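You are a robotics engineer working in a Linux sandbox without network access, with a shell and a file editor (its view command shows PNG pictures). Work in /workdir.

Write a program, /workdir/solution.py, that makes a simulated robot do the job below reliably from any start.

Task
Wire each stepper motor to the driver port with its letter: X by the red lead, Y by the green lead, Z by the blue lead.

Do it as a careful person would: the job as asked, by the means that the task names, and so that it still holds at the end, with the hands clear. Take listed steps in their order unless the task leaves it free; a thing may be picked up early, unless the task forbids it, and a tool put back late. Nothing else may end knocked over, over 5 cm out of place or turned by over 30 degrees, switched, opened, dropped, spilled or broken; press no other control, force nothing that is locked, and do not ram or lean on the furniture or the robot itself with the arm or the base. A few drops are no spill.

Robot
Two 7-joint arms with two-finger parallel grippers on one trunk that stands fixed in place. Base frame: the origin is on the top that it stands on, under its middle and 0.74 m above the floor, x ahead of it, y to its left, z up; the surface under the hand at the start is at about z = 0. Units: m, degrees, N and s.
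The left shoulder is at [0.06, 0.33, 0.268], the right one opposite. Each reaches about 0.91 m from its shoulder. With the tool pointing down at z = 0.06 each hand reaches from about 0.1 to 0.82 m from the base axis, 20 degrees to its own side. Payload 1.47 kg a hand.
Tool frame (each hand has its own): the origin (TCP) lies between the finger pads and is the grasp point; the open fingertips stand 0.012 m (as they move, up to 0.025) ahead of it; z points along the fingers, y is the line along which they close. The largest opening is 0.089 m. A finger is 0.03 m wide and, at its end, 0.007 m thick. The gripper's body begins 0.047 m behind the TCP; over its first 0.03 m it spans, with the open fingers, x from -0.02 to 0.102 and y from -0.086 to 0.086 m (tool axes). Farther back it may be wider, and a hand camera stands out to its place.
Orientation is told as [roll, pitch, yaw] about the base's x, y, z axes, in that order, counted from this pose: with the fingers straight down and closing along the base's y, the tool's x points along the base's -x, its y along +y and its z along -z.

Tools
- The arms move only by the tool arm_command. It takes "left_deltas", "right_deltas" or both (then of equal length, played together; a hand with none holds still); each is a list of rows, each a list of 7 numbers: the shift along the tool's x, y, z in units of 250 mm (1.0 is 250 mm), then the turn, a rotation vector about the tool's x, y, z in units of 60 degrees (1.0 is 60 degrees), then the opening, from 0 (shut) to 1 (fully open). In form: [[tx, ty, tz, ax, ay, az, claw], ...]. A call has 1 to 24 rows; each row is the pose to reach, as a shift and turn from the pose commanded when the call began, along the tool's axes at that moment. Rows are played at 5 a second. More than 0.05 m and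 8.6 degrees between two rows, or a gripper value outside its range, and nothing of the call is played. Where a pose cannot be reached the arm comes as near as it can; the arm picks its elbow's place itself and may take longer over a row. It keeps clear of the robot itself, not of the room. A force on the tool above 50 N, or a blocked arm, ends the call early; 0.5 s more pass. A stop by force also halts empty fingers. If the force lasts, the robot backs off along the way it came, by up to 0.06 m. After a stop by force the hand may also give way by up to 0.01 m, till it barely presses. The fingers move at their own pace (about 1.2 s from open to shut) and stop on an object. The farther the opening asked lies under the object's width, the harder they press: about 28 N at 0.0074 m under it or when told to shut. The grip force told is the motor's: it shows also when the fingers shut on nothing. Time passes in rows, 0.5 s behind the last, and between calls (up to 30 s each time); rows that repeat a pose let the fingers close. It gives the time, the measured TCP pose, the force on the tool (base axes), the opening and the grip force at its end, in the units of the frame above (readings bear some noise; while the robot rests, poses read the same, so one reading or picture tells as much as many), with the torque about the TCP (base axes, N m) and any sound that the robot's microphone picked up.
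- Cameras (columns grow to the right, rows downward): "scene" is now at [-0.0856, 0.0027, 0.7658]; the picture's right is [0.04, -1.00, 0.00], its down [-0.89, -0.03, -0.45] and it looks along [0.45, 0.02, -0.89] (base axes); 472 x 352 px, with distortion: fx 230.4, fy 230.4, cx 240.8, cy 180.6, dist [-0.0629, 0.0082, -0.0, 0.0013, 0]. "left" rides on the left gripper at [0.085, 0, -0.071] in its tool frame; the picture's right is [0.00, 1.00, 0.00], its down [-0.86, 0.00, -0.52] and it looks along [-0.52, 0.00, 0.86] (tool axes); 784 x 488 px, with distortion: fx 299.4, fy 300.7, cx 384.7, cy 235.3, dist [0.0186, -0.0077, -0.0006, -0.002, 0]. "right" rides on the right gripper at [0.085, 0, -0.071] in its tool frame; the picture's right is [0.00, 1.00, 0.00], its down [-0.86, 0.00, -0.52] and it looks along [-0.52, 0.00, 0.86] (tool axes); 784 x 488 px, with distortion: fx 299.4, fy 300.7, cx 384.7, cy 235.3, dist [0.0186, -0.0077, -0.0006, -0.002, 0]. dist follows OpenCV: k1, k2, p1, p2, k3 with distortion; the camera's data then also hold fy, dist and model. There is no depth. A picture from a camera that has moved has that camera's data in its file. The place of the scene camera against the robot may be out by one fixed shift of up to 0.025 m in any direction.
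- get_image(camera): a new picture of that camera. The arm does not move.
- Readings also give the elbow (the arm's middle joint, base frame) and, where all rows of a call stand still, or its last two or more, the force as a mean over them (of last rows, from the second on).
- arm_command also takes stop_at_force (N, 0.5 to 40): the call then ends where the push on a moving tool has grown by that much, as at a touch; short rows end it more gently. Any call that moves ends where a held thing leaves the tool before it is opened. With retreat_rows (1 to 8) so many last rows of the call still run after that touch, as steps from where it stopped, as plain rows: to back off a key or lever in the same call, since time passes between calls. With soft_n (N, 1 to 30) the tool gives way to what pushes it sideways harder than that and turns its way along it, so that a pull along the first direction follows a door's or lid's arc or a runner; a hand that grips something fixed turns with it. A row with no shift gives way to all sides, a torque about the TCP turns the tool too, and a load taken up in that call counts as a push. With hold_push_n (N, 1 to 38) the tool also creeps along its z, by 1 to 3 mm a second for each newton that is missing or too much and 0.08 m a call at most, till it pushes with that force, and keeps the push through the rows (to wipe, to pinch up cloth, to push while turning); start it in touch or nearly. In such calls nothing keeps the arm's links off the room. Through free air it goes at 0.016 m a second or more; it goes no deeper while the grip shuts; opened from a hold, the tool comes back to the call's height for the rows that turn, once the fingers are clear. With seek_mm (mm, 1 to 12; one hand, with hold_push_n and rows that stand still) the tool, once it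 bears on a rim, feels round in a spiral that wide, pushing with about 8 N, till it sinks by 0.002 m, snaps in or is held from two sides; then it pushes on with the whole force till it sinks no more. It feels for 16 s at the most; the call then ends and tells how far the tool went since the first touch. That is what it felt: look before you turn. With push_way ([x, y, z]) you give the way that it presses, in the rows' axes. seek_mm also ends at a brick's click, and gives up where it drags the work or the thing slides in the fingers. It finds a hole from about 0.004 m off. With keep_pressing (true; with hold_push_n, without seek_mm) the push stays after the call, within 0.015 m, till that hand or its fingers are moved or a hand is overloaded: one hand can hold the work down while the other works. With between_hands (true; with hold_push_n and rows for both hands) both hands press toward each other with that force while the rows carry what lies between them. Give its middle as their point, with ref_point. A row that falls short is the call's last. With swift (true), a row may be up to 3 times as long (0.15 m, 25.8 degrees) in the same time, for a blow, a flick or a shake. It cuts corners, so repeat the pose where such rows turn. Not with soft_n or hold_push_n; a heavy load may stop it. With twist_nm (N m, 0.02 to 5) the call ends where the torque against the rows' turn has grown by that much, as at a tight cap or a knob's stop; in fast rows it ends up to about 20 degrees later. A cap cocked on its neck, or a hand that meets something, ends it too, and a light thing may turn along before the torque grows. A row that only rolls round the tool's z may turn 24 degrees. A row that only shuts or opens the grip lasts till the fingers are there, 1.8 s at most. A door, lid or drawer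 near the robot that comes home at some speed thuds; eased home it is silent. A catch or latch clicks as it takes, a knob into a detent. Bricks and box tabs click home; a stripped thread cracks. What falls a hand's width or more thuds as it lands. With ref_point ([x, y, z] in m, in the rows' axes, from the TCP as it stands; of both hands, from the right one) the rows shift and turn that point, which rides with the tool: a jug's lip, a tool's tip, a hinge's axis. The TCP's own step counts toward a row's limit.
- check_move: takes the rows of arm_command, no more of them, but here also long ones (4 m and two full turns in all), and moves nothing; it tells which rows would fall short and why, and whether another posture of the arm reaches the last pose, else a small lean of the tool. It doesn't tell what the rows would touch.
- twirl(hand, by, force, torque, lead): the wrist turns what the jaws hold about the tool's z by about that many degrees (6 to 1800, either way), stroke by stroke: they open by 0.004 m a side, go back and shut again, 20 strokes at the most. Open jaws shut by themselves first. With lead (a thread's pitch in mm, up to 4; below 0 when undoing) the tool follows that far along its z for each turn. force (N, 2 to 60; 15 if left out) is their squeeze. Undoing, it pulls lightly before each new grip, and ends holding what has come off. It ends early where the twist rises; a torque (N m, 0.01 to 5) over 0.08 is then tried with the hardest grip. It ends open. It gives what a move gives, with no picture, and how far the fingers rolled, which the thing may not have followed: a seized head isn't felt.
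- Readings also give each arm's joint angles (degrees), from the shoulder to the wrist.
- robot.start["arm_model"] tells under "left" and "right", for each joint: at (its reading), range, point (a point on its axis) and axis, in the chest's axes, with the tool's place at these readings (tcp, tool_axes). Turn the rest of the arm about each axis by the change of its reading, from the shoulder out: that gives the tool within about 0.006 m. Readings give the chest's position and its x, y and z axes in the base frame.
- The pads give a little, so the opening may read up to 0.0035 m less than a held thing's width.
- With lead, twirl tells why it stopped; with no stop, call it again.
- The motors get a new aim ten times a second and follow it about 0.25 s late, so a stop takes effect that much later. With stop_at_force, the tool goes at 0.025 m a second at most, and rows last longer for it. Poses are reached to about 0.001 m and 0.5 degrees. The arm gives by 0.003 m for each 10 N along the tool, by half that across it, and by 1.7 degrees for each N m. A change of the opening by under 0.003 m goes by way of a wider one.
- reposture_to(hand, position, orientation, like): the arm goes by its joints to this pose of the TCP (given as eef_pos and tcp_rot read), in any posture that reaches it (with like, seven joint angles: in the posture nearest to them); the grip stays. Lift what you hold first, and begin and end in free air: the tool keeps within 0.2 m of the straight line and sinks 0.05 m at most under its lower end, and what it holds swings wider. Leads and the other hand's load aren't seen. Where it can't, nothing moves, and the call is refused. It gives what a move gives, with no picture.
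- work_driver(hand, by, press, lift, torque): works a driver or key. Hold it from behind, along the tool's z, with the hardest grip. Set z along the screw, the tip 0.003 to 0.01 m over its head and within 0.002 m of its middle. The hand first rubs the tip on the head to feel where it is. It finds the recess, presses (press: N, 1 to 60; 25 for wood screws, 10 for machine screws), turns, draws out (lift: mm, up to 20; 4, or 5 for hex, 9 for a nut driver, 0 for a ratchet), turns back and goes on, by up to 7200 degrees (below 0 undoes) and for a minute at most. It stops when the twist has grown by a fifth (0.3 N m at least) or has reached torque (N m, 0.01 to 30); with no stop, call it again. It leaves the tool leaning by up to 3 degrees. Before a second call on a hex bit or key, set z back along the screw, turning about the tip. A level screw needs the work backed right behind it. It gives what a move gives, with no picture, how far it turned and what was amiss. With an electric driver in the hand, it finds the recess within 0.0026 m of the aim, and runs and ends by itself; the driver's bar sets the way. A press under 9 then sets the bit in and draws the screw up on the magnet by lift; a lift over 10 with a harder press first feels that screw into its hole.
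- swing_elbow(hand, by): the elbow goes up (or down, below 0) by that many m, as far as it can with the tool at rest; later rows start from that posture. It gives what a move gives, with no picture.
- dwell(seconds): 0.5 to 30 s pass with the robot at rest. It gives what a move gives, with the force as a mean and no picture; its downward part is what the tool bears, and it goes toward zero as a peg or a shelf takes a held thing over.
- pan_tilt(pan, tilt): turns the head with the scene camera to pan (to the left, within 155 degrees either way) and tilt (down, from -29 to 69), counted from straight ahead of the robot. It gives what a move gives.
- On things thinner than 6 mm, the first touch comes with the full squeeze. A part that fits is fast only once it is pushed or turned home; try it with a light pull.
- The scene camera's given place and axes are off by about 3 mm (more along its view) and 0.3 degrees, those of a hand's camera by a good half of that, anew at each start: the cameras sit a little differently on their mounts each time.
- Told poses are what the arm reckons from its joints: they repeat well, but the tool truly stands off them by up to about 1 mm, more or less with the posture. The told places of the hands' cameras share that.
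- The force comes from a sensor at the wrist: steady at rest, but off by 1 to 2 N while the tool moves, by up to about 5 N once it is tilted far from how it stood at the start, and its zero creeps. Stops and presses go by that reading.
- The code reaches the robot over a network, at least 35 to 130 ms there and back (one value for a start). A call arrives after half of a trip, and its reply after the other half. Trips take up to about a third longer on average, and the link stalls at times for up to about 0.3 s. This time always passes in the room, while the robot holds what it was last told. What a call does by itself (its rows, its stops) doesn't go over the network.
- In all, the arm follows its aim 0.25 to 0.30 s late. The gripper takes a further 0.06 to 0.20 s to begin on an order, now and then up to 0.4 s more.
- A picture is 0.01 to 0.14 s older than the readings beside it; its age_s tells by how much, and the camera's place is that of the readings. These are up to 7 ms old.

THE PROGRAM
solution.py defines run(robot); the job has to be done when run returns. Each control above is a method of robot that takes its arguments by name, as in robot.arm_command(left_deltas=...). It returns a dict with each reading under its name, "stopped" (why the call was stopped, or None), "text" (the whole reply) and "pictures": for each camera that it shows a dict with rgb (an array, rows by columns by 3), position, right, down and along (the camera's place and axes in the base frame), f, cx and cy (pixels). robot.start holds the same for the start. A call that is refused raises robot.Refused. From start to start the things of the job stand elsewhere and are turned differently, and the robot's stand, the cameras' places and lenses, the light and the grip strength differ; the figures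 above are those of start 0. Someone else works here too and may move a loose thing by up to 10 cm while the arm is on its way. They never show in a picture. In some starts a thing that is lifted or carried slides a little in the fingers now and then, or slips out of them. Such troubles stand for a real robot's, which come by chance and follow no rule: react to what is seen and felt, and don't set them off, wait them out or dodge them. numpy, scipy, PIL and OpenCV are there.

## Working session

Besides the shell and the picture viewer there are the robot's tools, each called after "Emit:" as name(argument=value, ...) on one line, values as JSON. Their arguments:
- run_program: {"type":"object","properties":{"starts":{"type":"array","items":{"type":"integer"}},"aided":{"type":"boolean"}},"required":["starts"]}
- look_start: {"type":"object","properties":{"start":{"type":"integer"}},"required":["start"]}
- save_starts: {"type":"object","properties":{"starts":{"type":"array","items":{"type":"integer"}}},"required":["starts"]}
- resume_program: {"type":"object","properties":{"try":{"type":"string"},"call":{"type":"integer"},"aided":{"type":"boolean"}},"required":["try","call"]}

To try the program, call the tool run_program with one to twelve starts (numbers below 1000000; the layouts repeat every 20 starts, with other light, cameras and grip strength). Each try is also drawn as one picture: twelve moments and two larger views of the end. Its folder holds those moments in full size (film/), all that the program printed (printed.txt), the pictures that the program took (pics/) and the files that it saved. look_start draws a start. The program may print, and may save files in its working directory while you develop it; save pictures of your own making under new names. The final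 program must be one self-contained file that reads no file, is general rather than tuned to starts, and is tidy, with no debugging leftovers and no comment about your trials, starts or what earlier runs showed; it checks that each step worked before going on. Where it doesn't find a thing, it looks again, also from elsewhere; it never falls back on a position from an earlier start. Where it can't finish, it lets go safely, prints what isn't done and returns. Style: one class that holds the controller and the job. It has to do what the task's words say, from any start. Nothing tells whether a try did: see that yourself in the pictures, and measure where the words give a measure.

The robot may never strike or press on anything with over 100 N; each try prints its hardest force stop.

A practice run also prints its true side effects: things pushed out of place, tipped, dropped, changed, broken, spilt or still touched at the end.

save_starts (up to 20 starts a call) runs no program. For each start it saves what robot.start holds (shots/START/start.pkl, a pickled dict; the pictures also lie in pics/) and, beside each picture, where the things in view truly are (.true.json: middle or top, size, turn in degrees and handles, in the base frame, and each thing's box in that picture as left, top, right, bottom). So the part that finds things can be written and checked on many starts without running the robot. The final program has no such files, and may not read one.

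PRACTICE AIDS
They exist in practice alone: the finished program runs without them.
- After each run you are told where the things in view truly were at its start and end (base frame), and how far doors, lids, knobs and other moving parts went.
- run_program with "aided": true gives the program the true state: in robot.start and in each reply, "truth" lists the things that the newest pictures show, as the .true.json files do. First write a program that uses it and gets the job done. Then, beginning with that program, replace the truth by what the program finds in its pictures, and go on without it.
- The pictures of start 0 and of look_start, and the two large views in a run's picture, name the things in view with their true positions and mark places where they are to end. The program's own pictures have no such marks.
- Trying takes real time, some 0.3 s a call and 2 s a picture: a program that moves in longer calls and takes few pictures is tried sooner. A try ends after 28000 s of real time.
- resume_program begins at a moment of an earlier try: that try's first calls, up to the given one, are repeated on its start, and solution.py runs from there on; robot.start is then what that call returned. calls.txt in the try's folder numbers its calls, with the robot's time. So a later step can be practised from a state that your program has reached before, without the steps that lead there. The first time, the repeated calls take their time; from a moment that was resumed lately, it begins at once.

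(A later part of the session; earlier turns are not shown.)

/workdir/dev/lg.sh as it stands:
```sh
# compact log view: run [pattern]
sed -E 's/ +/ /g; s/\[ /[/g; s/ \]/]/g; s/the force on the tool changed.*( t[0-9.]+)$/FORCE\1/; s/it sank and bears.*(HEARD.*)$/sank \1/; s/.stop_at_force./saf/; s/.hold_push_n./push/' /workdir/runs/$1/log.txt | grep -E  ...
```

Emit:
run_program(starts=[100,101,102,103,104,105,106,107,108,109,110,111], aided=true)

```text
start 100: the program ran to its end; ended at 330 s after 255 calls; force stops 0; side effects: mt blue a is still touched; mt blue b is still touched; picture: runs/015_start100/film.png
truly, at the start (base frame, m): red motor lead middle [0.287, -0.31, 0.003]; red plug middle [0.383, -0.227, 0.007], turned -61.0 degrees; red plug middle [0.408, -0.273, 0.007], turned -61.0 degrees; green motor lead middle [0.274, 0.045, 0.036]; green plug middle [0.343, -0.047, 0.007], turned -176.0 degrees; green plug middle [0.29, -0.055, 0.008], turned -173.0 degrees; blue motor lead middle [0.255, 0.358, 0.003]; blue plug middle [0.382, 0.359, 0.007], turned -101.0 degrees; blue plug middle [0.372, 0.308, 0.007], turned -101.0 degrees; stepper driver unit middle [0.287, 0.078, 0.017], turned 91.0 degrees; dry box hood middle [0.235, -0.41, 0.1], turned 165.0 degrees; motor test rig middle [0.198, 0.069, 0.036], turned 89.0 degrees; humidity gauge middle [0.42, -0.415, 0.01], turned 90.0 degrees
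truly, at the end (base frame, m): red motor lead middle [0.287, -0.31, 0.003]; red plug middle [0.383, -0.227, 0.007], turned -61.0 degrees; red plug middle [0.408, -0.273, 0.007], turned -61.0 degrees; green motor lead middle [0.184, -0.011, 0.047]; green plug middle [0.28, 0.057, 0.04], turned 92.0 degrees; green plug middle [0.189, -0.029, 0.046], turned -91.0 degrees; blue motor lead middle [0.327, 0.01, 0.233]; blue plug middle [0.356, -0.068, 0.129], turned 50.0 degrees; blue plug middle [0.35, 0.107, 0.129], turned -65.0 degrees; stepper driver unit middle [0.287, 0.078, 0.017], turned 91.0 degrees; motor test rig middle [0.198, 0.069, 0.036], turned 89.0 degrees; dry box hood middle [0.235, -0.41, 0.1], turned 165.0 degrees; humidity gauge middle [0.42, -0.415, 0.01], turned 90.0 degrees
Setback: the plug did not snap home.
Setback: the plug did not snap home.
Setback: the plug did not snap home.
Setback: the plug did not snap home.
Setback: the plug did not snap home.

start 101: the program ran to its end; ended at 37 s after 45 calls; force stops 0; side effects: mt blue a is still touched; picture: runs/015_start101/film.png
truly, at the start (base frame, m): red motor lead middle [0.303, -0.223, 0.003]; red plug middle [0.43, -0.228, 0.007], turned -104.0 degrees; red plug middle [0.417, -0.279, 0.007], turned -104.0 degrees; green motor lead middle [0.343, 0.016, 0.003]; green plug middle [0.366, -0.094, 0.007], turned -160.0 degrees; green plug middle [0.317, -0.111, 0.007], turned -160.0 degrees; blue motor lead middle [0.267, 0.407, 0.003]; blue plug middle [0.389, 0.371, 0.007], turned -118.0 degrees; blue plug middle [0.364, 0.325, 0.007], turned -118.0 degrees; humidity gauge middle [0.42, -0.415, 0.01], turned 90.0 degrees; dry box hood middle [0.235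, -0.41, 0.1], turned 165.0 degrees; stepper driver unit middle [0.286, 0.043, 0.017], turned 87.0 degrees; motor test rig middle [0.198, 0.056, 0.036], turned 90.0 degrees; desiccant pod middle [0.415, -0.505, 0.009], turned 90.0 degrees
truly, at the end (base frame, m): red motor lead middle [0.303, -0.223, 0.003]; red plug middle [0.43, -0.228, 0.007], turned -104.0 degrees; red plug middle [0.417, -0.279, 0.007], turned -104.0 degrees; green motor lead middle [0.343, 0.016, 0.003]; green plug middle [0.366, -0.094, 0.007], turned -160.0 degrees; green plug middle [0.317, -0.111, 0.007], turned -160.0 degrees; blue motor lead middle [0.297, 0.41, 0.17]; blue plug middle [0.387, 0.374, 0.301], turned -115.0 degrees; blue plug middle [0.351, 0.32, 0.016], turned 142.0 degrees; dry box hood middle [0.235, -0.41, 0.1], turned 165.0 degrees; humidity gauge middle [0.42, -0.415, 0.01], turned 90.0 degrees; desiccant pod middle [0.415, -0.505, 0.009], turned 90.0 degrees; stepper driver unit middle [0.286, 0.043, 0.017], turned 87.0 degrees; boxed gear set middle [0.365, 0.705, 0.018], turned 98.0 degrees
Setback: it found no way there; nothing moved.
Setback: a pose is out of reach.
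Setback: a pose is out of reach.
Setback: a pose is out of reach.
Setback: a pose is out of reach.

start 102: the program ran to its end; ended at 212 s after 168 calls; force stops 0; side effects: mt blue a is still touched; mt blue b is still touched; picture: runs/015_start102/film.png
truly, at the start (base frame, m): red motor lead middle [0.184, -0.162, 0.003]; red plug middle [0.306, -0.196, 0.007], turned -117.0 degrees; red plug middle [0.282, -0.242, 0.007], turned -117.0 degrees; green motor lead middle [0.404, 0.192, 0.003]; green plug middle [0.416, 0.064, 0.007], turned 174.0 degrees; green plug middle [0.364, 0.071, 0.007], turned 174.0 degrees; blue motor lead middle [0.308, 0.323, 0.003]; blue plug middle [0.437, 0.302, 0.007], turned -110.0 degrees; blue plug middle [0.404, 0.239, 0.007], turned -118.0 degrees; stepper driver unit middle [0.297, 0.076, 0.017], turned 93.0 degrees; motor test rig middle [0.195, 0.076, 0.036], turned 87.0 degrees; dry box hood middle [0.235, -0.41, 0.1], turned 165.0 degrees; humidity gauge middle [0.42, -0.415, 0.01], turned 90.0 degrees
truly, at the end (base frame, m): red motor lead middle [0.184, -0.162, 0.003]; red plug middle [0.306, -0.196, 0.007], turned -117.0 degrees; red plug middle [0.282, -0.242, 0.007], turned -117.0 degrees; green motor lead middle [0.402, 0.195, 0.003]; green plug middle [0.416, 0.067, 0.007], turned 175.0 degrees; green plug middle [0.365, 0.075, 0.007], turned 173.0 degrees; blue motor lead middle [0.318, 0.016, 0.223]; blue plug middle [0.366, -0.059, 0.128], turned 50.0 degrees; blue plug middle [0.36, 0.114, 0.127], turned -65.0 degrees; stepper driver unit middle [0.297, 0.076, 0.017], turned 93.0 degrees; motor test rig middle [0.195, 0.076, 0.036], turned 87.0 degrees; dry box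 hood middle [0.235, -0.41, 0.1], turned 165.0 degrees; humidity gauge middle [0.42, -0.415, 0.01], turned 90.0 degrees
Setback: the fingers missed the plug.
Setback: the plug did not snap home.
Setback: the plug did not snap home.
Setback: the plug did not snap home.
Setback: the plug did not snap home.

start 103: the program ran to its end; ended at 194 s after 153 calls; force stops 0; side effects: mt blue a is still touched; mt blue b is still touched; picture: runs/015_start103/film.png
truly, at the start (base frame, m): red motor lead middle [0.256, -0.129, 0.003]; red plug middle [0.383, -0.1, 0.007], turned -108.0 degrees; red plug middle [0.367, -0.149, 0.007], turned -108.0 degrees; green motor lead middle [0.396, 0.091, 0.003]; green plug middle [0.456, -0.021, 0.007], turned -164.0 degrees; green plug middle [0.406, -0.036, 0.007], turned -164.0 degrees; blue motor lead middle [0.333, 0.349, 0.003]; blue plug middle [0.455, 0.313, 0.007], turned -118.0 degrees; blue plug middle [0.43, 0.267, 0.007], turned -118.0 degrees; stepper driver unit middle [0.297, 0.081, 0.017], turned 93.0 degrees; motor test rig middle [0.194, 0.076, 0.036], turned 87.0 degrees; dry box hood middle [0.235, -0.41, 0.1], turned 165.0 degrees; humidity gauge middle [0.42, -0.415, 0.01], turned 90.0 degrees
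truly, at the end (base frame, m): red motor lead middle [0.256, -0.129, 0.003]; red plug middle [0.383, -0.1, 0.007], turned -108.0 degrees; red plug middle [0.367, -0.149, 0.007], turned -108.0 degrees; green motor lead middle [0.396, 0.091, 0.003]; green plug middle [0.456, -0.021, 0.007], turned -164.0 degrees; green plug middle [0.406, -0.036, 0.007], turned -164.0 degrees; blue motor lead middle [0.311, 0.018, 0.221]; blue plug middle [0.367, -0.059, 0.137], turned 50.0 degrees; blue plug middle [0.359, 0.119, 0.127], turned -65.0 degrees; stepper driver unit middle [0.297, 0.081, 0.017], turned 93.0 degrees; motor test rig middle [0.203, 0.082, 0.036], turned 85.0 degrees; dry box hood middle [0.235, -0.41, 0.1], turned 165.0 degrees; humidity gauge middle [0.42, -0.415, 0.01], turned 90.0 degrees
Setback: the plug did not snap home.
Setback: the plug did not snap home.
Setback: the plug did not snap home.
Setback: the plug did not snap home.
Setback: the plug did not snap home.

start 104: the program ran to its end; ended at 202 s after 151 calls; force stops 0; side effects: mt blue a is still touched; mt blue b is still touched; picture: runs/015_start104/film.png
truly, at the start (base frame, m): red motor lead middle [0.201, -0.167, 0.003]; red plug middle [0.326, -0.203, 0.007], turned -126.0 degrees; red plug middle [0.295, -0.245, 0.007], turned -126.0 degrees; green motor lead middle [0.387, 0.099, 0.003]; green plug middle [0.453, -0.009, 0.007], turned -160.0 degrees; green plug middle [0.404, -0.027, 0.007], turned -160.0 degrees; blue motor lead middle [0.269, 0.273, 0.003]; blue plug middle [0.374, 0.298, 0.007], turned -64.0 degrees; blue plug middle [0.397, 0.251, 0.007], turned -64.0 degrees; stepper driver unit middle [0.29, 0.065, 0.017], turned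 90.0 degrees; dry box hood middle [0.235, -0.41, 0.1], turned 165.0 degrees; humidity gauge middle [0.42, -0.415, 0.01], turned 90.0 degrees; motor test rig middle [0.189, 0.073, 0.036], turned 85.0 degrees
truly, at the end (base frame, m): red motor lead middle [0.201, -0.167, 0.003]; red plug middle [0.326, -0.203, 0.007], turned -126.0 degrees; red plug middle [0.295, -0.245, 0.007], turned -126.0 degrees; green motor lead middle [0.387, 0.099, 0.003]; green plug middle [0.453, -0.009, 0.007], turned -160.0 degrees; green plug middle [0.404, -0.027, 0.007], turned -160.0 degrees; blue motor lead middle [0.288, 0.203, 0.182]; blue plug middle [0.356, 0.26, 0.127], turned -50.0 degrees; blue plug middle [0.352, 0.086, 0.126], turned -115.0 degrees; stepper driver unit middle [0.29, 0.065, 0.017], turned 90.0 degrees; motor test rig middle [0.188, 0.073, 0.036], turned 84.0 degrees
Setback: the plug did not snap home.
Setback: the plug did not snap home.
Setback: the plug did not snap home.
Setback: the plug did not snap home.
Setback: the plug did not snap home.

start 105: the program ran to its end; ended at 174 s after 169 calls; force stops 0; side effects: mt blue b is still touched; mt blue is still touched; picture: runs/015_start105/film.png
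truly, at the start (base frame, m): red motor lead middle [0.237, -0.21, 0.003]; red plug middle [0.352, -0.157, 0.007], turned -77.0 degrees; red plug middle [0.364, -0.207, 0.007], turned -77.0 degrees; green motor lead middle [0.381, 0.027, 0.003]; green plug middle [0.441, -0.074, 0.007], turned -147.0 degrees; green plug middle [0.398, -0.102, 0.007], turned -147.0 degrees; blue motor lead middle [0.274, 0.246, 0.003]; blue plug middle [0.369, 0.262, 0.007], turned -58.0 degrees; blue plug middle [0.396, 0.218, 0.007], turned -58.0 degrees; stepper driver unit middle [0.304, 0.057, 0.017], turned 84.0 degrees; dry box hood middle [0.235, -0.41, 0.1], turned 165.0 degrees; motor test rig middle [0.205, 0.054, 0.036], turned 91.0 degrees; humidity gauge middle [0.42, -0.415, 0.01], turned 90.0 degrees
truly, at the end (base frame, m): red motor lead middle [0.237, -0.21, 0.003]; red plug middle [0.352, -0.157, 0.007], turned -77.0 degrees; red plug middle [0.364, -0.207, 0.007], turned -77.0 degrees; green motor lead middle [0.381, 0.027, 0.003]; green plug middle [0.441, -0.074, 0.007], turned -147.0 degrees; green plug middle [0.398, -0.102, 0.007], turned -147.0 degrees; blue motor lead middle [0.341, 0.217, 0.354]; blue plug middle [0.313, 0.191, 0.164], turned -138.0 degrees; blue plug middle [0.324, 0.199, 0.457], turned -146.0 degrees; stepper driver unit middle [0.304, 0.057, 0.017], turned 84.0 degrees; motor test rig middle [0.205, 0.054, 0.036], turned 91.0 degrees
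Setback: the blue plug is not where it was expected.
Setback: the blue plug is not where it was expected.
Setback: the blue plug is not where it was expected.
Setback: the blue plug is not where it was expected.
Setback: the blue plug is not where it was expected.

start 106: the program ran to its end; ended at 218 s after 151 calls; force stops 0; side effects: mt blue a is still touched; mt blue b is still touched; picture: runs/015_start106/film.png
truly, at the start (base frame, m): red motor lead middle [0.179, -0.205, 0.003]; red plug middle [0.303, -0.182, 0.007], turned -91.0 degrees; red plug middle [0.302, -0.234, 0.007], turned -91.0 degrees; green motor lead middle [0.459, 0.059, 0.003]; green plug middle [0.43, -0.065, 0.007], turned 155.0 degrees; green plug middle [0.383, -0.043, 0.007], turned 155.0 degrees; blue motor lead middle [0.293, 0.261, 0.003]; blue plug middle [0.413, 0.266, 0.007], turned -88.0 degrees; blue plug middle [0.415, 0.214, 0.007], turned -88.0 degrees; stepper driver unit middle [0.296, 0.065, 0.017], turned 89.0 degrees; motor test rig middle [0.193, 0.065, 0.036], turned 85.0 degrees; dry box hood middle [0.235, -0.41, 0.1], turned 165.0 degrees; humidity gauge middle [0.42, -0.415, 0.01], turned 90.0 degrees
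truly, at the end (base frame, m): red motor lead middle [0.179, -0.205, 0.003]; red plug middle [0.303, -0.182, 0.007], turned -91.0 degrees; red plug middle [0.302, -0.234, 0.007], turned -91.0 degrees; green motor lead middle [0.459, 0.059, 0.003]; green plug middle [0.43, -0.065, 0.007], turned 155.0 degrees; green plug middle [0.383, -0.043, 0.007], turned 155.0 degrees; blue motor lead middle [0.29, 0.185, 0.181]; blue plug middle [0.364, 0.253, 0.128], turned -50.0 degrees; blue plug middle [0.359, 0.076, 0.128], turned -115.0 degrees; stepper driver unit middle [0.296, 0.065, 0.017], turned 89.0 degrees; motor test rig middle [0.193, 0.065, 0.036], turned 85.0 degrees
Setback: the plug did not snap home.
Setback: the plug did not snap home.
Setback: the plug did not snap home.
Setback: the plug did not snap home.
Setback: the plug did not snap home.

start 107: the program ran to its end; ended at 210 s after 147 calls; force stops 0; side effects: mt blue a is still touched; mt blue b is still touched; picture: runs/015_start107/film.png
truly, at the start (base frame, m): red motor lead middle [0.297, -0.155, 0.003]; red plug middle [0.425, -0.142, 0.007], turned -102.0 degrees; red plug middle [0.415, -0.193, 0.007], turned -102.0 degrees; green motor lead middle [0.377, 0.064, 0.003]; green plug middle [0.43, -0.039, 0.007], turned -148.0 degrees; green plug middle [0.386, -0.067, 0.007], turned -148.0 degrees; blue motor lead middle [0.29, 0.292, 0.003]; blue plug middle [0.4, 0.341, 0.007], turned -67.0 degrees; blue plug middle [0.42, 0.293, 0.007], turned -67.0 degrees; stepper driver unit middle [0.307, 0.076, 0.017], turned 85.0 degrees; dry box hood middle [0.235, -0.41, 0.1], turned 165.0 degrees; humidity gauge middle [0.42, -0.415, 0.01], turned 90.0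 degrees; motor test rig middle [0.199, 0.068, 0.036], turned 90.0 degrees; desiccant pod middle [0.415, -0.505, 0.009], turned 90.0 degrees
truly, at the end (base frame, m): red motor lead middle [0.297, -0.155, 0.003]; red plug middle [0.425, -0.142, 0.007], turned -102.0 degrees; red plug middle [0.415, -0.193, 0.007], turned -102.0 degrees; green motor lead middle [0.377, 0.064, 0.003]; green plug middle [0.43, -0.039, 0.007], turned -148.0 degrees; green plug middle [0.386, -0.067, 0.007], turned -148.0 degrees; blue motor lead middle [0.299, 0.006, 0.173]; blue plug middle [0.375, -0.067, 0.126], turned 50.0 degrees; blue plug middle [0.371, 0.11, 0.124], turned -65.0 degrees; stepper driver unit middle [0.307, 0.076, 0.017], turned 85.0 degrees; motor test rig middle [0.199, 0.069, 0.036], turned 90.0 degrees; humidity gauge middle [0.42, -0.415, 0.01], turned 90.0 degrees; dry box hood middle [0.235, -0.41, 0.1], turned 165.0 degrees
Setback: the plug did not snap home.
Setback: the plug did not snap home.
Setback: the plug did not snap home.
Setback: the plug did not snap home.
Setback: the plug did not snap home.

start 108: the program ran to its end; ended at 225 s after 151 calls; force stops 0; side effects: mt blue a is still touched; mt blue b is still touched; picture: runs/015_start108/film.png
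truly, at the start (base frame, m): red motor lead middle [0.261, -0.198, 0.003]; red plug middle [0.351, -0.109, 0.007], turned -57.0 degrees; red plug middle [0.379, -0.152, 0.007], turned -57.0 degrees; green motor lead middle [0.493, 0.203, 0.003]; green plug middle [0.464, 0.079, 0.007], turned 155.0 degrees; green plug middle [0.417, 0.101, 0.007], turned 155.0 degrees; blue motor lead middle [0.29, 0.292, 0.003]; blue plug middle [0.415, 0.312, 0.007], turned -93.0 degrees; blue plug middle [0.412, 0.26, 0.007], turned -93.0 degrees; stepper driver unit middle [0.29, 0.065, 0.017], turned 90.0 degrees; motor test rig middle [0.198, 0.047, 0.036], turned 88.0 degrees; dry box hood middle [0.235, -0.41, 0.1], turned 165.0 degrees; humidity gauge middle [0.42, -0.415, 0.01], turned 90.0 degrees
truly, at the end (base frame, m): red motor lead middle [0.261, -0.198, 0.003]; red plug middle [0.351, -0.109, 0.007], turned -57.0 degrees; red plug middle [0.379, -0.152, 0.007], turned -57.0 degrees; green motor lead middle [0.493, 0.203, 0.003]; green plug middle [0.464, 0.079, 0.007], turned 155.0 degrees; green plug middle [0.417, 0.101, 0.007], turned 155.0 degrees; blue motor lead middle [0.322, -0.012, 0.23]; blue plug middle [0.359, -0.088, 0.13], turned 50.0 degrees; blue plug middle [0.354, 0.088, 0.127], turned -65.0 degrees; stepper driver unit middle [0.29, 0.065, 0.017], turned 90.0 degrees; motor test rig middle [0.198, 0.049, 0.036], turned 88.0 degrees; dry box hood middle [0.235, -0.41, 0.1], turned 165.0 degrees; humidity gauge middle [0.42, -0.415, 0.01], turned 90.0 degrees; desiccant pod middle [0.415, -0.505, 0.009], turned 90.0 degrees
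Setback: the plug did not snap home.
Setback: the plug did not snap home.
Setback: the plug did not snap home.
Setback: the plug did not snap home.
Setback: the plug did not snap home.

start 109: the program ran to its end; ended at 173 s after 156 calls; force stops 0; side effects: mt blue a is still touched; picture: runs/015_start109/film.png
truly, at the start (base frame, m): red motor lead middle [0.184, -0.237, 0.003]; red plug middle [0.311, -0.238, 0.007], turned -102.0 degrees; red plug middle [0.3, -0.289, 0.007], turned -102.0 degrees; green motor lead middle [0.483, 0.092, 0.003]; green plug middle [0.46, -0.033, 0.007], turned 158.0 degrees; green plug middle [0.412, -0.013, 0.007], turned 158.0 degrees; blue motor lead middle [0.333, 0.249, 0.003]; blue plug middle [0.437, 0.321, 0.007], turned -67.0 degrees; blue plug middle [0.457, 0.273, 0.007], turned -67.0 degrees; stepper driver unit middle [0.29, 0.064, 0.017], turned 87.0 degrees; dry box hood middle [0.235, -0.41, 0.1], turned 165.0 degrees; motor test rig middle [0.183, 0.066, 0.036], turned 93.0 degrees; humidity gauge middle [0.42, -0.415, 0.01], turned 90.0 degrees
truly, at the end (base frame, m): red motor lead middle [0.184, -0.237, 0.003]; red plug middle [0.311, -0.238, 0.007], turned -102.0 degrees; red plug middle [0.3, -0.289, 0.007], turned -102.0 degrees; green motor lead middle [0.483, 0.092, 0.003]; green plug middle [0.46, -0.033, 0.007], turned 158.0 degrees; green plug middle [0.412, -0.013, 0.007], turned 158.0 degrees; blue motor lead middle [0.368, 0.239, 0.355]; blue plug middle [0.297, 0.217, 0.443], turned 50.0 degrees; blue plug middle [0.348, 0.223, 0.168], turned 12.0 degrees; stepper driver unit middle [0.29, 0.064, 0.017], turned 87.0 degrees; motor test rig middle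 [0.183, 0.066, 0.036], turned 93.0 degrees; boxed gear set middle [0.365, 0.705, 0.018], turned 98.0 degrees; tub of bushes middle [0.235, 0.715, 0.019], turned 80.0 degrees
Setback: a plug slipped out of the fingers.
Setback: a pose is out of reach.
Setback: a move was stopped.
Setback: a move was stopped.
Setback: a move was stopped.

start 110: the program ran to its end; ended at 202 s after 198 calls; force stops 0; side effects: mt green a is still touched; mt green b is still touched; picture: runs/015_start110/film.png
truly, at the start (base frame, m): red motor lead middle [0.302, -0.168, 0.003]; red plug middle [0.426, -0.195, 0.007], turned -114.0 degrees; red plug middle [0.405, -0.243, 0.007], turned -114.0 degrees; green motor lead middle [0.386, 0.181, 0.003]; green plug middle [0.461, 0.079, 0.007], turned -155.0 degrees; green plug middle [0.414, 0.057, 0.007], turned -155.0 degrees; blue motor lead middle [0.257, 0.294, 0.003]; blue plug middle [0.36, 0.34, 0.007], turned -58.0 degrees; blue plug middle [0.388, 0.296, 0.007], turned -58.0 degrees; stepper driver unit middle [0.293, 0.084, 0.017], turned 95.0 degrees; motor test rig middle [0.196, 0.077, 0.036], turned 89.0 degrees; dry box hood middle [0.235, -0.41, 0.1], turned 165.0 degrees; humidity gauge middle [0.42, -0.415, 0.01], turned 90.0 degrees
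truly, at the end (base frame, m): red motor lead middle [0.302, -0.168, 0.003]; red plug middle [0.426, -0.195, 0.007], turned -114.0 degrees; red plug middle [0.405, -0.243, 0.007], turned -114.0 degrees; green motor lead middle [0.241, 0.082, 0.199]; green plug middle [0.188, -0.018, 0.098], turned -92.0 degrees; green plug middle [0.359, 0.143, 0.128], turned 129.0 degrees; blue motor lead middle [0.207, 0.054, 0.074]; blue plug middle [0.284, 0.105, 0.04], turned 96.0 degrees; blue plug middle [0.191, 0.109, 0.046], turned -91.0 degrees; motor test rig middle [0.198, 0.082, 0.036], turned 88.0 degrees; stepper driver unit middle [0.293, 0.084, 0.017], turned 95.0 degrees; dry box hood middle [0.235, -0.41, 0.1], turned 165.0 degrees
Setback: the motor's Y label is not where it was.
Setback: the motor's Y label is not where it was.
Setback: the motor's Y label is not where it was.
Setback: the motor's Y label is not where it was.
Setback: the motor's Y label is not where it was.

start 111: the program ran to its end; ended at 227 s after 151 calls; force stops 0; side effects: mt blue a is still touched; mt blue b is still touched; picture: runs/015_start111/film.png
truly, at the start (base frame, m): red motor lead middle [0.326, -0.18, 0.003]; red plug middle [0.439, -0.123, 0.007], turned -75.0 degrees; red plug middle [0.452, -0.174, 0.007], turned -75.0 degrees; green motor lead middle [0.411, 0.088, 0.003]; green plug middle [0.444, -0.035, 0.007], turned -177.0 degrees; green plug middle [0.392, -0.038, 0.007], turned -177.0 degrees; blue motor lead middle [0.262, 0.264, 0.003]; blue plug middle [0.367, 0.254, 0.007], turned -80.0 degrees; blue plug middle [0.376, 0.203, 0.007], turned -80.0 degrees; stepper driver unit middle [0.306, 0.082, 0.017], turned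 96.0 degrees; motor test rig middle [0.207, 0.073, 0.036], turned 90.0 degrees; dry box hood middle [0.235, -0.41, 0.1], turned 165.0 degrees; humidity gauge middle [0.42, -0.415, 0.01], turned 90.0 degrees
truly, at the end (base frame, m): red motor lead middle [0.326, -0.18, 0.003]; red plug middle [0.439, -0.123, 0.007], turned -75.0 degrees; red plug middle [0.452, -0.174, 0.007], turned -75.0 degrees; green motor lead middle [0.411, 0.088, 0.003]; green plug middle [0.444, -0.035, 0.007], turned -177.0 degrees; green plug middle [0.392, -0.038, 0.007], turned -177.0 degrees; blue motor lead middle [0.31, 0.205, 0.188]; blue plug middle [0.377, 0.265, 0.138], turned -50.0 degrees; blue plug middle [0.369, 0.087, 0.128], turned -115.0 degrees; stepper driver unit middle [0.306, 0.082, 0.017], turned 96.0 degrees; motor test rig middle [0.207, 0.073, 0.036], turned 90.0 degrees
Setback: the plug did not snap home.
Setback: the plug did not snap home.
Setback: the plug did not snap home.
Setback: the plug did not snap home.
Setback: the plug did not snap home.
```

```bash
cd /workdir; sh dev/lg.sh 015_start104 . 260 | head -110
```

```text
3 survey>travel r [409.7 -99.4 310.5] [0 31 -10] F[-0.1 -0.2 0.1] g88.7 j[40 9 -19 92 19 105 -148] t1.8
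6 survey>travel l [410.2 199.9 309.7] [0 31 10] F[0.1 0.1 0.] g88.7 j[47 4 -36 99 13 106 -159] t3.6
7 survey PIC 1 right
8 survey PIC 2 left
 find_row YZX [205.7 100.8 38.5] yaw -5.6 s0.94
 find_row YZX [205.9 97.5 38.5] yaw -5.8 s0.96
 find_row XYZE [311.3 65.5 34.5] yaw -0.1 s0.94
 find_row XYZE [311.3 63.8 34.5] yaw -0.3 s0.95
 find_plugs [377.8 298.6 9.4] a[88.3 46.8 -2.7] w[2. 2. 100.] m0.036 | [400.3 251.8 9.9] a[88.6 46.4 -2.3] w[-46.4 88.6 -1.7] m0.040
11 pick>travel l [378.8 550.3 379.6] [0 10 50] F[-0.1 -0.1 -0.2] g88.7 j[28 -16 -54 99 -8 99 -154] t8.7
14 pick>travel r [383. 244.5 307.8] [0 -10 27] F[0.3 -0.1 -0.1] g31.6 j[65 32 -4 62 -3 77 -144] t11.6
16 pick r [447.2 178. 156.2] [0 -10 28] F[0.1 0.1 0.2] g31.6 j[59 30 -6 90 -1 50 -153] t13.5
17 pick PIC 3 right
19 pick r [387.9 292.1 154.1] [0 -10 28] F[0.2 -0.1 0.] g31.6 j[67 45 -6 64 -1 61 -143] t15.3
20 pick PIC 4 right
22 pick r [372. 241.1 76.5] [0 -10 28] F[0.1 0.1 -0.1] g31.6 j[67 38 -5 90 -3 42 -142] t17.0
23 pick PIC 5 right
 find_plugs [400.2 253.2 5.6] a[89.6 44.3 2.1] w[-44.3 89.4 6.4] m0.027
25 pick r [380.3 243.6 44.3] [0 -10 27] F[0. -0.2 0.1] g31.6 j[66 43 -5 88 -3 40 -141] t19.3
27 pick r [379.4 242.9 27.7] [0 -10 26] F[0. -0.2 0.5] g31.6 j[67 45 -6 88 -2 39 -141] {saf: 6} t21.0
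28 pick>close_on>set_fingers r [379.1 243. 27.9] [0 -10 26] F[0.1 -0.2 0.3] g15.1 j[67 45 -6 88 -2 39 -141] t22.6
30 pick r [379.7 243.4 328.] [0 -10 27] F[0.3 -0.3 0.1] g15.1 j[65 32 -4 58 -3 80 -145] t26.0
33 pick>travel r [412.1 -149. 450.4] [0 10 -50] F[0.2 0.1 -0.7] g15.1 j[50 -9 -25 89 5 102 -103] t29.2
34 catch>travel reposture_to l [450.1 319.7 310.6] [0 65 45] F[0.1 0.4 0.2] g88.7 j[-58 37 56 85 17 119 -126] t32.3
36 catch r [429.4 -29.8 500.] [2 80 -83] F[0.1 -0.4 -0.5] g15.1 j[48 -19 -31 120 73 72 -101] t35.0
38 catch r [371.3 140.1 498.8] [1 80 -84] F[0.2 -0.2 -0.5] g15.1 j[58 -12 -15 116 85 49 -100] t37.4
39 catch dwell t40.1
41 catch l [407.5 362.6 239.8] [0 65 45] F[0.1 -0.1 0.6] g31.6 j[-65 35 54 98 11 113 -137] t41.6
42 catch PIC 6 left
 true [([0.416, 0.198, 0.2], -133.0, 18)]
44 catch l [492.3 277.9 240.5] [0 65 45] F[-0.4 0.1 -0.1] g31.6 j[-48 46 53 82 13 110 -125] t43.4
45 catch PIC 7 left
 true [([0.418, 0.191, 0.199], -133.0, 17)]
 find_plugs [413.7 186.1 186.7] a[15.4 17.2 -97.3] w[59.3 77.2 23.] m0.022
47 catch l [450.3 320. 239.9] [-1 65 44] F[0.5 0.1 0.3] g31.6 j[-57 40 53 91 13 111 -131] t46.6
49 catch>present r [352.7 156.9 477.7] [0 80 -40] F[0.1 0.1 -0.1] g14.8 j[48 22 -21 77 83 110 -103] t48.7
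50 catch dwell t51.3
52 catch l [427.6 279. 241.4] [29 61 33] F[0.1 0.4 0.1] g31.6 j[-31 49 55 76 -8 132 -131] t53.1
53 catch PIC 8 left
 true [([0.357, 0.222, 0.177], -88.0, 16)]
55 catch l [445.4 154.9 209.6] [29 61 34] F[0.5 0.5 0.5] g31.6 j[-15 58 52 65 -3 127 -120] t54.9
56 catch PIC 9 left
 true [([0.357, 0.222, 0.177], -88.0, 16)]
58 catch l [407.7 216. 213.3] [28 61 33] F[0.2 0.3 0.2] g31.6 j[-28 48 55 84 -4 123 -127] t56.3
59 catch PIC 10 left
 true [([0.357, 0.222, 0.177], -88.0, 16)]
 find_plugs [356. 223.6 173.1] a[1.4 29. -95.7] w[1.9 95.7 29.] m0.034
61 catch l [396.7 212. 211.7] [35 60 30] F[0.1 0.6 0.] g31.6 j[-24 48 55 84 -9 126 -127] t60.1
63 catch l [368.9 214.5 199.5] [35 60 30] F[0.1 0.5 0.2] g31.6 j[-28 45 57 93 -8 122 -128] t61.6
64 catch>close_on>set_fingers l [368.9 214.5 199.5] [35 60 30] F[0.1 0.4 0.3] g14.8 j[-28 45 57 93 -8 122 -128] t63.1
66 catch r [402.2 -39.6 190.1] [0 70 -44] F[0. -0.2 0.1] g14.8 j[40 28 -31 107 62 107 -147] | l [399.8 140. 189.3] [0 70 45] F[-0.1 0.3 0.2] g14.8 j[-51 39 61 114 23 86 -127] t66.8
68 insert>approach r [366.3 78. 150.1] [0 65 -25] F[0.2 -0.1 -0.2] g14.8 j[48 42 -24 87 60 107 -144] | l [366.7 267.5 150.2] [0 65 40] F[0.2 0.3 0.3] g14.8 j[-61 36 56 117 10 94 -139] t69.5
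70 insert r [204.5 96.4 116.7] [1 80 -5] F[0.1 0.2 0.2] g14.8 j[55 45 -14 95 57 111 -153] t72.0
71 insert PIC 11 right
 held right true-believed(tool mm) [-0.8 0.4 0.5] tilt 3 believed 0.4
 held left true-believed(tool mm) [-0.1 0.3 0.2] tilt 2 believed 0.2
 find_label [0.9 1.6 0.] s0.95 X0.66 Y0.66 Z0.94
73 insert r [204.7 100.3 85.5] [1 80 -5] F[0.2 -0.1 -0.2] g14.8 j[56 50 -14 92 59 110 -155] t73.3
75 insert r [205.7 98.9 78.4] [-2 80 -8] F[0.1 -0.3 0.] g14.8 j[56 51 -14 92 58 110 -155] t74.4
77 insert r [205.3 99.2 73.2] [-2 80 -8] F[-0.2 -0.3 0.9] g14.8 j[56 52 -14 92 58 110 -155] {saf: 5} stopped in row 5 (right hand): FORCE t76.0
78 insert r [204.8 99.5 71.4] [-1 79 -6] F[-4.8 -4.4 14.2] g14.8 j[56 51 -14 92 58 108 -156] {push: 16} t78.2
79 insert r [204. 98.1 70.9] [-1 78 -11] F[-0.5 0.6 -0.9] g14.8 j[54 48 -12 97 59 105 -155] {push: 16, 'seek_mm': 4} stopped in row 8 (right hand): it sank and bears again, or is held from two sides; the com t89.9
81 insert r [204.3 97.8 110.4] [-2 78 -11] F[-0.1 -0.5 -0.3] g14.8 j[54 43 -12 99 58 106 -152] t91.4
83 insert r [365.8 78.1 150.5] [0 65 -25] F[0.1 -0.1 -0.1] g14.8 j[46 41 -21 87 58 105 -143] t93.4
!!!! Setback: the plug did not snap home.
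85 insert>approach r [366.9 79.3 149.7] [0 65 -25] F[-0.1 -0.1 0.1] g14.8 j[46 42 -21 87 59 105 -143] | l [365.9 269.7 149.9] [0 65 40] F[0.1 0. 0.] g14.8 j[-62 36 56 117 10 94 -139] t95.1
87 insert r [205.3 99.4 117.4] [0 80 -6] F[0.4 -0.2 -0.1] g14.8 j[54 45 -12 94 57 111 -152] t97.6
88 insert PIC 12 right
 held right true-believed(tool mm) [-0.7 0.5 0.2] tilt 5 believed 0.1
 held left true-believed(tool mm) [-0. -0.3 -0.2] tilt 2 believed 0.2
 find_label [-0.2 -0. 0.] s0.96 X0.66 Y0.66 Z0.94
90 insert r [205.4 99.4 84.4] [0 80 -6] F[0.3 0. 0.] g14.8 j[53 49 -11 93 57 108 -154] t99.0
92 insert r [205.3 99.5 79.3] [0 80 -5] F[0.2 -0.1 -0.1] g14.8 j[53 50 -11 92 57 108 -154] t100.1
94 insert r [204.5 99.3 73.5] [0 80 -5] F[-0.4 -0.2 -0.4] g14.8 j[53 51 -10 92 57 108 -155] {saf: 5} stopped in row 6 (right hand): FORCE t101.9
95 insert r [204. 99.4 71.4] [0 79 -6] F[-6. -7.7 16.] g14.8 j[53 50 -11 93 56 106 -155] {push: 16} t104.0
96 insert r [202.7 96. 70.4] [20 77 11] F[0.2 0.6 -0.5] g14.8 j[51 47 -8 98 57 102 -159] {push: 16, 'seek_mm': 4} stopped in row 8 (right hand): it sank and bears again, or is held from two sides; the com t117.3
98 insert r [202.9 96.3 110.8] [20 76 11] F[0.5 -0.3 -0.2] g14.8 j[51 41 -8 100 56 103 -156] t118.8
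100 insert r [366.1 79. 149.] [0 65 -25] F[0.2 -0.3 0.] g14.8 j[43 41 -17 87 57 104 -143] t121.0
!!!! Setback: the plug did not snap home.
102 insert>approach r [366.1 79.6 150.4] [0 65 -25] F[-0.2 -0.2 -0.1] g14.8 j[43 41 -17 87 57 104 -143] | l [365.9 269.8 149.9] [0 65 40] F[0.2 0.1 0.3] g14.8 j[-62 36 56 117 10 94 -139] t121.9
104 insert r [205.7 99.8 117.3] [3 80 -4] F[0.2 -0.1 0.] g14.8 j[50 45 -7 95 55 108 -151] t124.4
105 insert PIC 13 right
 held right true-believed(tool mm) [-1.5 -0.3 0.7] tilt 5 believed 0.4
 held left true-believed(tool mm) [-0. -0.3 -0.2] tilt 1 believed 0.2
 find_label [0.1 0.3 0.] s0.96 X0.68 Y0.68 Z0.95
107 insert r [205.2 99.2 85.2] [0 80 -6] F[0.3 0. 0.2] g14.8 j[51 49 -7 92 55 107 -153] t125.8
109 insert r [205. 99.1 78.8] [-1 80 -7] F[0.2 -0.1 0.2] g14.8 j[50 50 -7 93 55 107 -153] t126.8
111 insert r [204.4 99.7 73.5] [-1 80 -6] F[-0.3 -0.1 -0.2] g14.8 j[50 51 -7 92 55 106 -154] {saf: 5} stopped in row 5 (right hand): FORCE t128.5
112 insert r [204. 99.5 71.4] [-1 79 -7] F[-6.1 -7.9 15.1] g14.8 j[51 50 -7 93 55 105 -154] {push: 16} t130.7
113 insert r [202.7 96.1 70.4] [19 77 9] F[0.2 0.1 0.9] g14.8 j[49 46 -5 99 56 100 -158] {push: 16, 'seek_mm': 4} stopped in row 8 (right hand): it sank and bears again, or is held from two sides; the com t143.8
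115 insert r [203. 95.6 110.4] [19 77 9] F[-0.1 -0.1 -0.5] g14.8 j[48 41 -5 101 55 101 -155] t145.3
117 insert r [365.6 79.7 149.8] [0 65 -25] F[-0.2 -0.3 -0.2] g15.1 j[41 40 -14 88 55 102 -142] t147.3
!!!! Setback: the plug did not snap home.
119 insert>approach r [367. 78.9 150.3] [0 65 -25] F[-0.1 -0.5 -0.3] g15.1 j[41 40 -14 88 55 102 -142] | l [365.9 269.7 149.9] [0 65 40] F[0.1 0.4 0.2] g14.8 j[-62 36 56 117 10 94 -139] t148.2
121 insert r [204.7 99.6 117.4] [-2 80 -7] F[0. -0.3 -0.6] g14.8 j[48 45 -4 94 53 107 -150] t150.7
122 insert PIC 14 right
 held right true-believed(tool mm) [-1.6 0.4 0.7] tilt 4 believed 0.3
 held left true-believed(tool mm) [-0. -0.3 -0.2] tilt 1 believed 0.2
 find_label [-0.2 -0.5 0.] s0.96 X0.66 Y0.66 Z0.94
124 insert r [205. 98.7 84.4] [1 80 -5] F[0.1 -0.6 -0.5] g14.8 j[48 49 -4 93 54 106 -153] t152.1
126 insert r [205.3 99.1 79.3] [1 80 -5] F[0. -0.6 -0.1] g14.8 j[48 50 -4 93 54 105 -153] t153.2
128 insert r [204.8 98.9 73.6] [0 80 -6] F[-0.5 -0.4 0.2] g14.8 j[48 50 -4 93 53 105 -153] {saf: 5} stopped in row 5 (right hand): FORCE t154.9
129 insert r [203.9 99.4 71.3] [0 79 -6] F[-2.4 -5.3 13.9] g14.8 j[49 50 -4 93 53 104 -153] {push: 16} t157.1
130 insert r [204.3 98.7 83.1] [18 86 16] F[1.4 -1.5 7.8] g14.8 j[44 56 0 86 51 111 -152] {push: 16, 'seek_mm': 4} t173.9
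132 insert r [203.8 98.7 120.7] [26 87 25] F[0.2 -0.5 -0.2] g14.8 j[43 51 1 88 51 113 -149] t175.4
134 insert r [366.7 79. 149.8] [0 65 -25] F[-0.2 -0.2 -0.2] g14.8 j[37 39 -8 88 53 100 -141] t177.4
!!!! Setback: the plug did not snap home.
136 insert>approach r [365.7 79.1 151.] [0 65 -24] F[0. -0.2 -0.2] g14.8 j[37 40 -8 88 52 100 -141] | l [365.8 268.6 149.7] [0 65 40] F[-0.3 0.3 0.1] g14.8 j[-62 36 56 117 10 94 -139] t178.3
138 insert r [205.2 99.1 118.] [-1 80 -7] F[0.3 -0.6 0.4] g14.8 j[45 45 -1 95 52 106 -149] t180.8
139 insert PIC 15 right
```

```bash
cd /workdir; for s in 100 110; do echo == $s; sh dev/lg.sh 015_start$s 'insert [rl]|held|find_label|!!' 230 | grep -v approach | head -60; done
```

```text
== 100
70 insert r [211.2 -31.7 118.9] [-1 80 -2] F[-0.1 1.6 -2.] g15.2 j[58 39 -26 109 45 116 -168] t76.2
 held right true-believed(tool mm) [2.1 -0.7 -1.1] tilt 1 believed 0.3
 held left true-believed(tool mm) [0. 0.1 0.4] tilt 0 believed 0.3
 find_label [-2.3 2.7 0.] s0.94 X0.72 Y0.94 Z0.65
73 insert r [209.3 -29.3 85.3] [-1 80 -2] F[-0.1 1.4 -2.1] g14.8 j[57 43 -24 108 46 113 -170] t77.7
75 insert r [209.2 -28.9 79.8] [0 80 -1] F[0.2 1.8 -1.8] g14.8 j[57 44 -23 107 45 112 -171] t78.8
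77 insert r [209. -29.3 73.8] [-1 80 -1] F[-0.1 1.5 -2.] g14.8 j[56 45 -23 107 45 112 -171] {saf: 5} stopped in row 5 (right hand): FORCE t80.7
78 insert r [210.3 -28.7 61.5] [0 81 -1] F[1.5 -1.6 16.] g14.8 j[55 47 -22 106 46 112 -172] {push: 16} HEARD snap t82.9
 held left true-believed(tool mm) [0.1 0.2 0.5] tilt 0 believed 0.3
84 insert r [365.4 -52.8 179.8] [0 65 -25] F[-0.7 0.6 -1.8] g26.0 j[46 32 -34 101 50 112 -155] t88.6
86 insert r [399.6 -251.7 300.5] [0 35 -45] F[-0.5 -0.1 -0.9] g26.0 j[47 -9 -47 113 18 97 -134] t90.8
90 insert l [295.2 56.3 119.6] [0 65 1] F[0.1 -0.4 0.2] g14.8 j[-18 50 57 106 2 93 -132] t93.7
 held left true-believed(tool mm) [-0.7 -0. -0.1] tilt 0 believed 0.2
 find_label [-0.5 0.8 0.] s0.91 X0.62 Y0.91 Z0.63 E0.63
93 insert l [294.7 57.5 86.1] [0 65 1] F[0.4 -0.5 0.1] g14.8 j[-16 54 54 106 0 90 -133] t95.2
95 insert l [295.1 56.4 80.4] [0 65 1] F[0.2 0.1 0.2] g14.8 j[-16 54 54 106 0 90 -133] t96.4
97 insert l [294.3 57. 70.3] [1 65 2] F[0.2 0.1 -2.6] g14.8 j[-15 56 53 105 -1 89 -133] {saf: 5} stopped in row 7 (left hand): FORCE t98.6
98 insert l [294.7 56.7 62.5] [1 66 2] F[-2.2 4.3 16.7] g14.8 j[-14 57 52 104 -1 90 -133] {push: 16} HEARD snap t100.9
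104 insert l [365.9 76.3 179.9] [0 65 24] F[0.2 -0.8 0.2] g26.0 j[-32 42 59 106 15 91 -127] t106.2
106 insert l [398.6 277. 300.4] [0 35 45] F[0.2 0. -0.2] g26.0 j[-70 -11 58 112 27 104 -150] t108.5
174 insert l [213.7 93.4 117.8] [1 80 0] F[0.5 0.4 -0.1] g14.8 j[-123 -36 151 115 37 115 -175] t180.8
 held left true-believed(tool mm) [0.4 0.2 -0.3] tilt 1 believed 0.2
 held right true-believed(tool mm) [-0. -0.4 -2.5] tilt 1 believed 0.4
 find_label [-0.1 1.2 0.] s0.92 X0.62 Y0.67 Z0.86
177 insert l [214.2 95. 86.3] [-3 79 -4] F[-0.3 0.3 4.6] g14.8 j[-130 -38 158 115 35 109 -175] t182.3
179 insert l [214.4 93.6 81.4] [-3 79 -4] F[-0.1 -0.4 11.6] g14.8 j[-130 -39 159 114 36 109 -175] t183.5
181 insert l [215. 93.4 79.5] [-8 78 -10] F[-0.7 1. 8.] g14.8 j[-130 -39 159 115 35 108 -176] {saf: 5} stopped in row 4 (left hand): FORCE t185.1
182 insert l [215.2 93. 76.6] [-10 78 -11] F[-1.1 1.6 16.2] g14.8 j[-130 -39 159 115 35 107 -177] {push: 16} t187.4
183 insert l [219. 94.1 78.8] [-7 78 -10] F[-3. 2.1 8.6] g14.8 j[-130 -40 160 113 34 108 -176] {push: 16, 'seek_mm': 4} t204.2
185 insert l [220.8 93.6 116.5] [-4 79 -7] F[0.4 0.2 -0.3] g14.8 j[-131 -35 160 113 33 112 -173] t205.8
187 insert l [365.9 113.2 150.4] [0 65 25] F[0.2 -0.2 -0.2] g14.8 j[-141 -31 149 105 42 109 -162] t208.0
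!!!! Setback: the plug did not snap home.
191 insert l [213.1 95.2 118.8] [-3 80 -4] F[0.3 0.4 -0.3] g14.8 j[-131 -34 160 116 34 112 -172] t211.4
 held left true-believed(tool mm) [0.5 -0.5 0.1] tilt 1 believed 0.5
 held right true-believed(tool mm) [0.4 -0.7 -2.1] tilt 1 believed 0.4
 find_label [-0.1 -0.2 0.] s0.93 X0.63 Y0.67 Z0.87
194 insert l [213.9 94. 85.3] [0 80 -1] F[0.5 0.1 0.3] g14.8 j[-132 -39 161 114 35 109 -174] t212.9
196 insert l [213.8 94.5 80.8] [-3 79 -4] F[-0.1 -0.6 7.1] g14.8 j[-132 -39 161 114 35 108 -174] t214.0
198 insert l [214. 94.3 78.9] [-6 78 -8] F[-0.9 0.3 6.2] g14.8 j[-131 -38 161 115 35 107 -175] {saf: 5} stopped in row 4 (left hand): FORCE t215.6
199 insert l [214.6 93.3 76.5] [-9 77 -10] F[-1.7 0.9 15.4] g14.8 j[-131 -38 161 115 35 106 -176] {push: 16} t217.8
200 insert l [212. 97.3 77.7] [-8 78 -7] F[-1.5 -1. 7.8] g14.8 j[-130 -38 158 117 36 107 -176] {push: 16, 'seek_mm': 4} t234.7
202 insert l [211.7 97.7 115.9] [-4 79 -3] F[0.4 0.4 -0.1] g14.8 j[-132 -32 159 118 35 110 -172] t236.2
204 insert l [367.4 114.8 150.8] [0 65 24] F[0.1 -0.1 -0.2] g14.8 j[-142 -31 150 105 42 110 -162] t238.4
!!!! Setback: the plug did not snap home.
208 insert l [212.8 95. 118.7] [1 80 0] F[0. 0.1 -0.3] g14.8 j[-132 -33 161 116 34 111 -171] t241.7
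 held left true-believed(tool mm) [0.5 -0.4 -0.2] tilt 1 believed 0.3
 held right true-believed(tool mm) [0.4 -0.7 -2.1] tilt 1 believed 0.4
 find_label [-0. 0.2 0.] s0.93 X0.64 Y0.68 Z0.88
211 insert l [214.2 94.4 85.2] [-1 80 -2] F[0. 0.3 0.7] g14.8 j[-132 -38 161 114 35 109 -174] t243.3
213 insert l [214.4 94.1 82.] [-3 80 -4] F[-0.5 -0.6 6.3] g14.8 j[-132 -39 161 114 35 108 -175] t244.4
215 insert l [214.7 93.8 80.8] [-5 79 -6] F[-0.2 -0.1 7.2] g14.8 j[-132 -39 161 114 35 108 -175] {saf: 5} stopped in row 4 (left hand): FORCE t246.0
216 insert l [214.3 93.1 78.] [-4 79 -5] F[-0.2 -0.1 14.2] g14.8 j[-131 -39 160 114 35 108 -175] {push: 16} t248.2
217 insert l [212.3 96.1 80.] [-2 79 -1] F[0. 0.7 7.5] g14.8 j[-129 -39 157 116 37 109 -176] {push: 16, 'seek_mm': 4} t265.1
219 insert l [212.7 96.3 117.8] [2 80 3] F[0.2 0.3 0.] g14.8 j[-129 -34 157 117 36 112 -172] t266.6
221 insert l [366.2 114.3 150.6] [0 65 25] F[0.2 -0.4 0.] g14.8 j[-139 -32 147 105 43 111 -163] t268.8
!!!! Setback: the plug did not snap home.
225 insert l [213.4 96.1 118.2] [2 80 0] F[0.5 0.2 0.1] g14.8 j[-129 -34 157 115 34 112 -173] t272.1
 held left true-believed(tool mm) [1.3 0.2 0.4] tilt 1 believed 0.4
 held right true-believed(tool mm) [0.4 -0.7 -2.1] tilt 1 believed 0.4
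 find_label [0.1 -0.1 0.] s0.93 X0.63 Y0.66 Z0.88
== 110
70 insert l [209.5 102.9 119.2] [-1 80 -2] F[0.3 0.3 -0.1] g14.8 j[-26 54 59 121 4 94 -133] t69.4
 held left true-believed(tool mm) [-0.5 -0.2 -0.1] tilt 2 believed 0.4
 held right true-believed(tool mm) [-0.9 -0.2 0.4] tilt 1 believed 0.7
 find_label [-0.1 0.4 0.] s0.95 X0.64 Y0.69 Z0.90
73 insert l [210.2 103.1 85.2] [1 79 -1] F[0.3 0.2 0.] g14.8 j[-24 57 55 119 1 92 -134] t71.0
75 insert l [210.3 103.6 78.9] [-1 79 -2] F[0.3 0.2 0.] g14.8 j[-23 58 54 119 0 91 -134] t72.1
77 insert l [211. 103.6 75.6] [-1 79 -2] F[1.4 0.7 -0.2] g14.8 j[-23 58 54 119 0 91 -135] {saf: 5} stopped in row 4 (left hand): FORCE t73.6
78 insert l [210.2 105.3 70.1] [2 77 2] F[-8.2 -6.9 0.] g14.8 j[-24 57 54 121 0 88 -134] {push: 16} t75.8
79 insert l [210.3 108.1 66.4] [4 75 2] F[1.8 0.5 4.3] g15.2 j[-24 56 55 121 -1 88 -134] {push: 16, 'seek_mm': 4} stopped in row 8 (left hand): sank HEARD snap t84.0
 held right true-believed(tool mm) [-0.9 -0.1 0.4] tilt 1 believed 0.7
85 insert l [369.9 123.1 180.6] [0 65 25] F[0.2 0.3 -0.2] g26.0 j[-39 42 61 108 11 94 -129] t90.0
87 insert l [399.7 323.2 300.4] [0 35 45] F[0.2 0.5 0.3] g26.0 j[-82 -9 65 109 23 106 -155] t92.1
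91 insert r [296.6 104.3 118.2] [1 64 6] F[0.1 -0.1 0.] g15.2 j[55 56 -20 66 48 118 -152] t95.9
 held right true-believed(tool mm) [-1.1 -0. 1.1] tilt 0 believed 0.4
 find_label [1.1 1.1 0.] s0.92 X0.64 Y0.68 Z0.93 E0.72
94 insert r [297.5 104.9 84.2] [0 65 5] F[0.1 -0.4 0.1] g15.2 j[54 59 -18 66 47 116 -153] t97.3
96 insert r [297.5 105.9 78.5] [-1 65 5] F[-0.1 0. -0.1] g15.2 j[54 60 -18 65 47 115 -153] t98.4
98 insert r [297.1 106.1 67.9] [1 65 7] F[-0.1 0. -0.2] g15.2 j[55 62 -20 64 49 116 -154] {saf: 5} stopped in row 8 (right hand): FORCE t100.7
99 insert r [297.6 106.4 62.1] [1 65 7] F[-3.2 -5.5 16.6] g15.2 j[54 63 -19 63 48 116 -154] {push: 16} HEARD snap t103.0
105 insert r [370.3 84.7 178.5] [0 65 -25] F[0.2 0.2 -0.1] g26.0 j[48 41 -24 85 60 108 -141] t108.9
107 insert r [398.5 -115.5 300.7] [0 35 -45] F[0.2 0. -0.3] g26.0 j[54 -5 -38 112 27 89 -123] t111.8
177 insert r [209.9 -18.4 118.3] [-2 80 -4] F[0.3 -0.1 -0.3] g14.8 j[71 46 -41 106 52 123 -173] t182.8
 held right true-believed(tool mm) [-2.3 0.1 -0.9] tilt 4 believed 0.4
 held left true-believed(tool mm) [0.4 0.3 -1.2] tilt 1 believed 0.2
 find_label [0. 0.9 0.] s0.69 X0.31 Y0.59 Z0.33
!!!! Setback: the motor's Y label is not where it was.
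182 insert r [210. -17.4 118.2] [-1 80 -2] F[0.5 -0.2 -0.2] g14.8 j[71 46 -41 107 52 123 -173] t187.8
 held right true-believed(tool mm) [-2.1 -0.2 -0.8] tilt 4 believed 0.2
 held left true-believed(tool mm) [0.3 0.3 -1.1] tilt 1 believed 0.2
 find_label [-0. 0.9 0.] s0.68 X0.31 Y0.60 Z0.32
!!!! Setback: the motor's Y label is not where it was.
187 insert r [209.1 -18.7 117.5] [-1 80 -2] F[0.7 0.1 -0.1] g14.8 j[72 46 -41 107 52 123 -173] t192.7
 held right true-believed(tool mm) [-2.4 0.3 -0.6] tilt 4 believed 0.3
 held left true-believed(tool mm) [0.6 0.3 -1.3] tilt 1 believed 0.2
 find_label [0.1 1. 0.] s0.69 X0.30 Y0.59 Z0.33
!!!! Setback: the motor's Y label is not where it was.
192 insert r [210.3 -18.7 118.9] [-1 80 -2] F[0.2 -0.5 0.] g14.8 j[71 45 -40 107 51 123 -173] t197.5
 held right true-believed(tool mm) [-1.9 0.3 -0.6] tilt 4 believed 0.2
 held left true-believed(tool mm) [0.7 0.3 -1.3] tilt 1 believed 0.2
 find_label [0.2 0.9 0.] s0.69 X0.31 Y0.60 Z0.33
!!!! Setback: the motor's Y label is not where it was.
197 insert r [209.1 -17.9 118.2] [-1 80 -2] F[0.7 0. -0.1] g14.8 j[72 46 -41 106 52 123 -173] t202.2
 held right true-believed(tool mm) [-2.2 -0.5 -0.7] tilt 3 believed 0.2
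 held left true-believed(tool mm) [0.7 0.1 -1.4] tilt 1 believed 0.3
 find_label [0.1 0.9 0.] s0.68 X0.32 Y0.59 Z0.33
!!!! Setback: the motor's Y label is not where it was.
```

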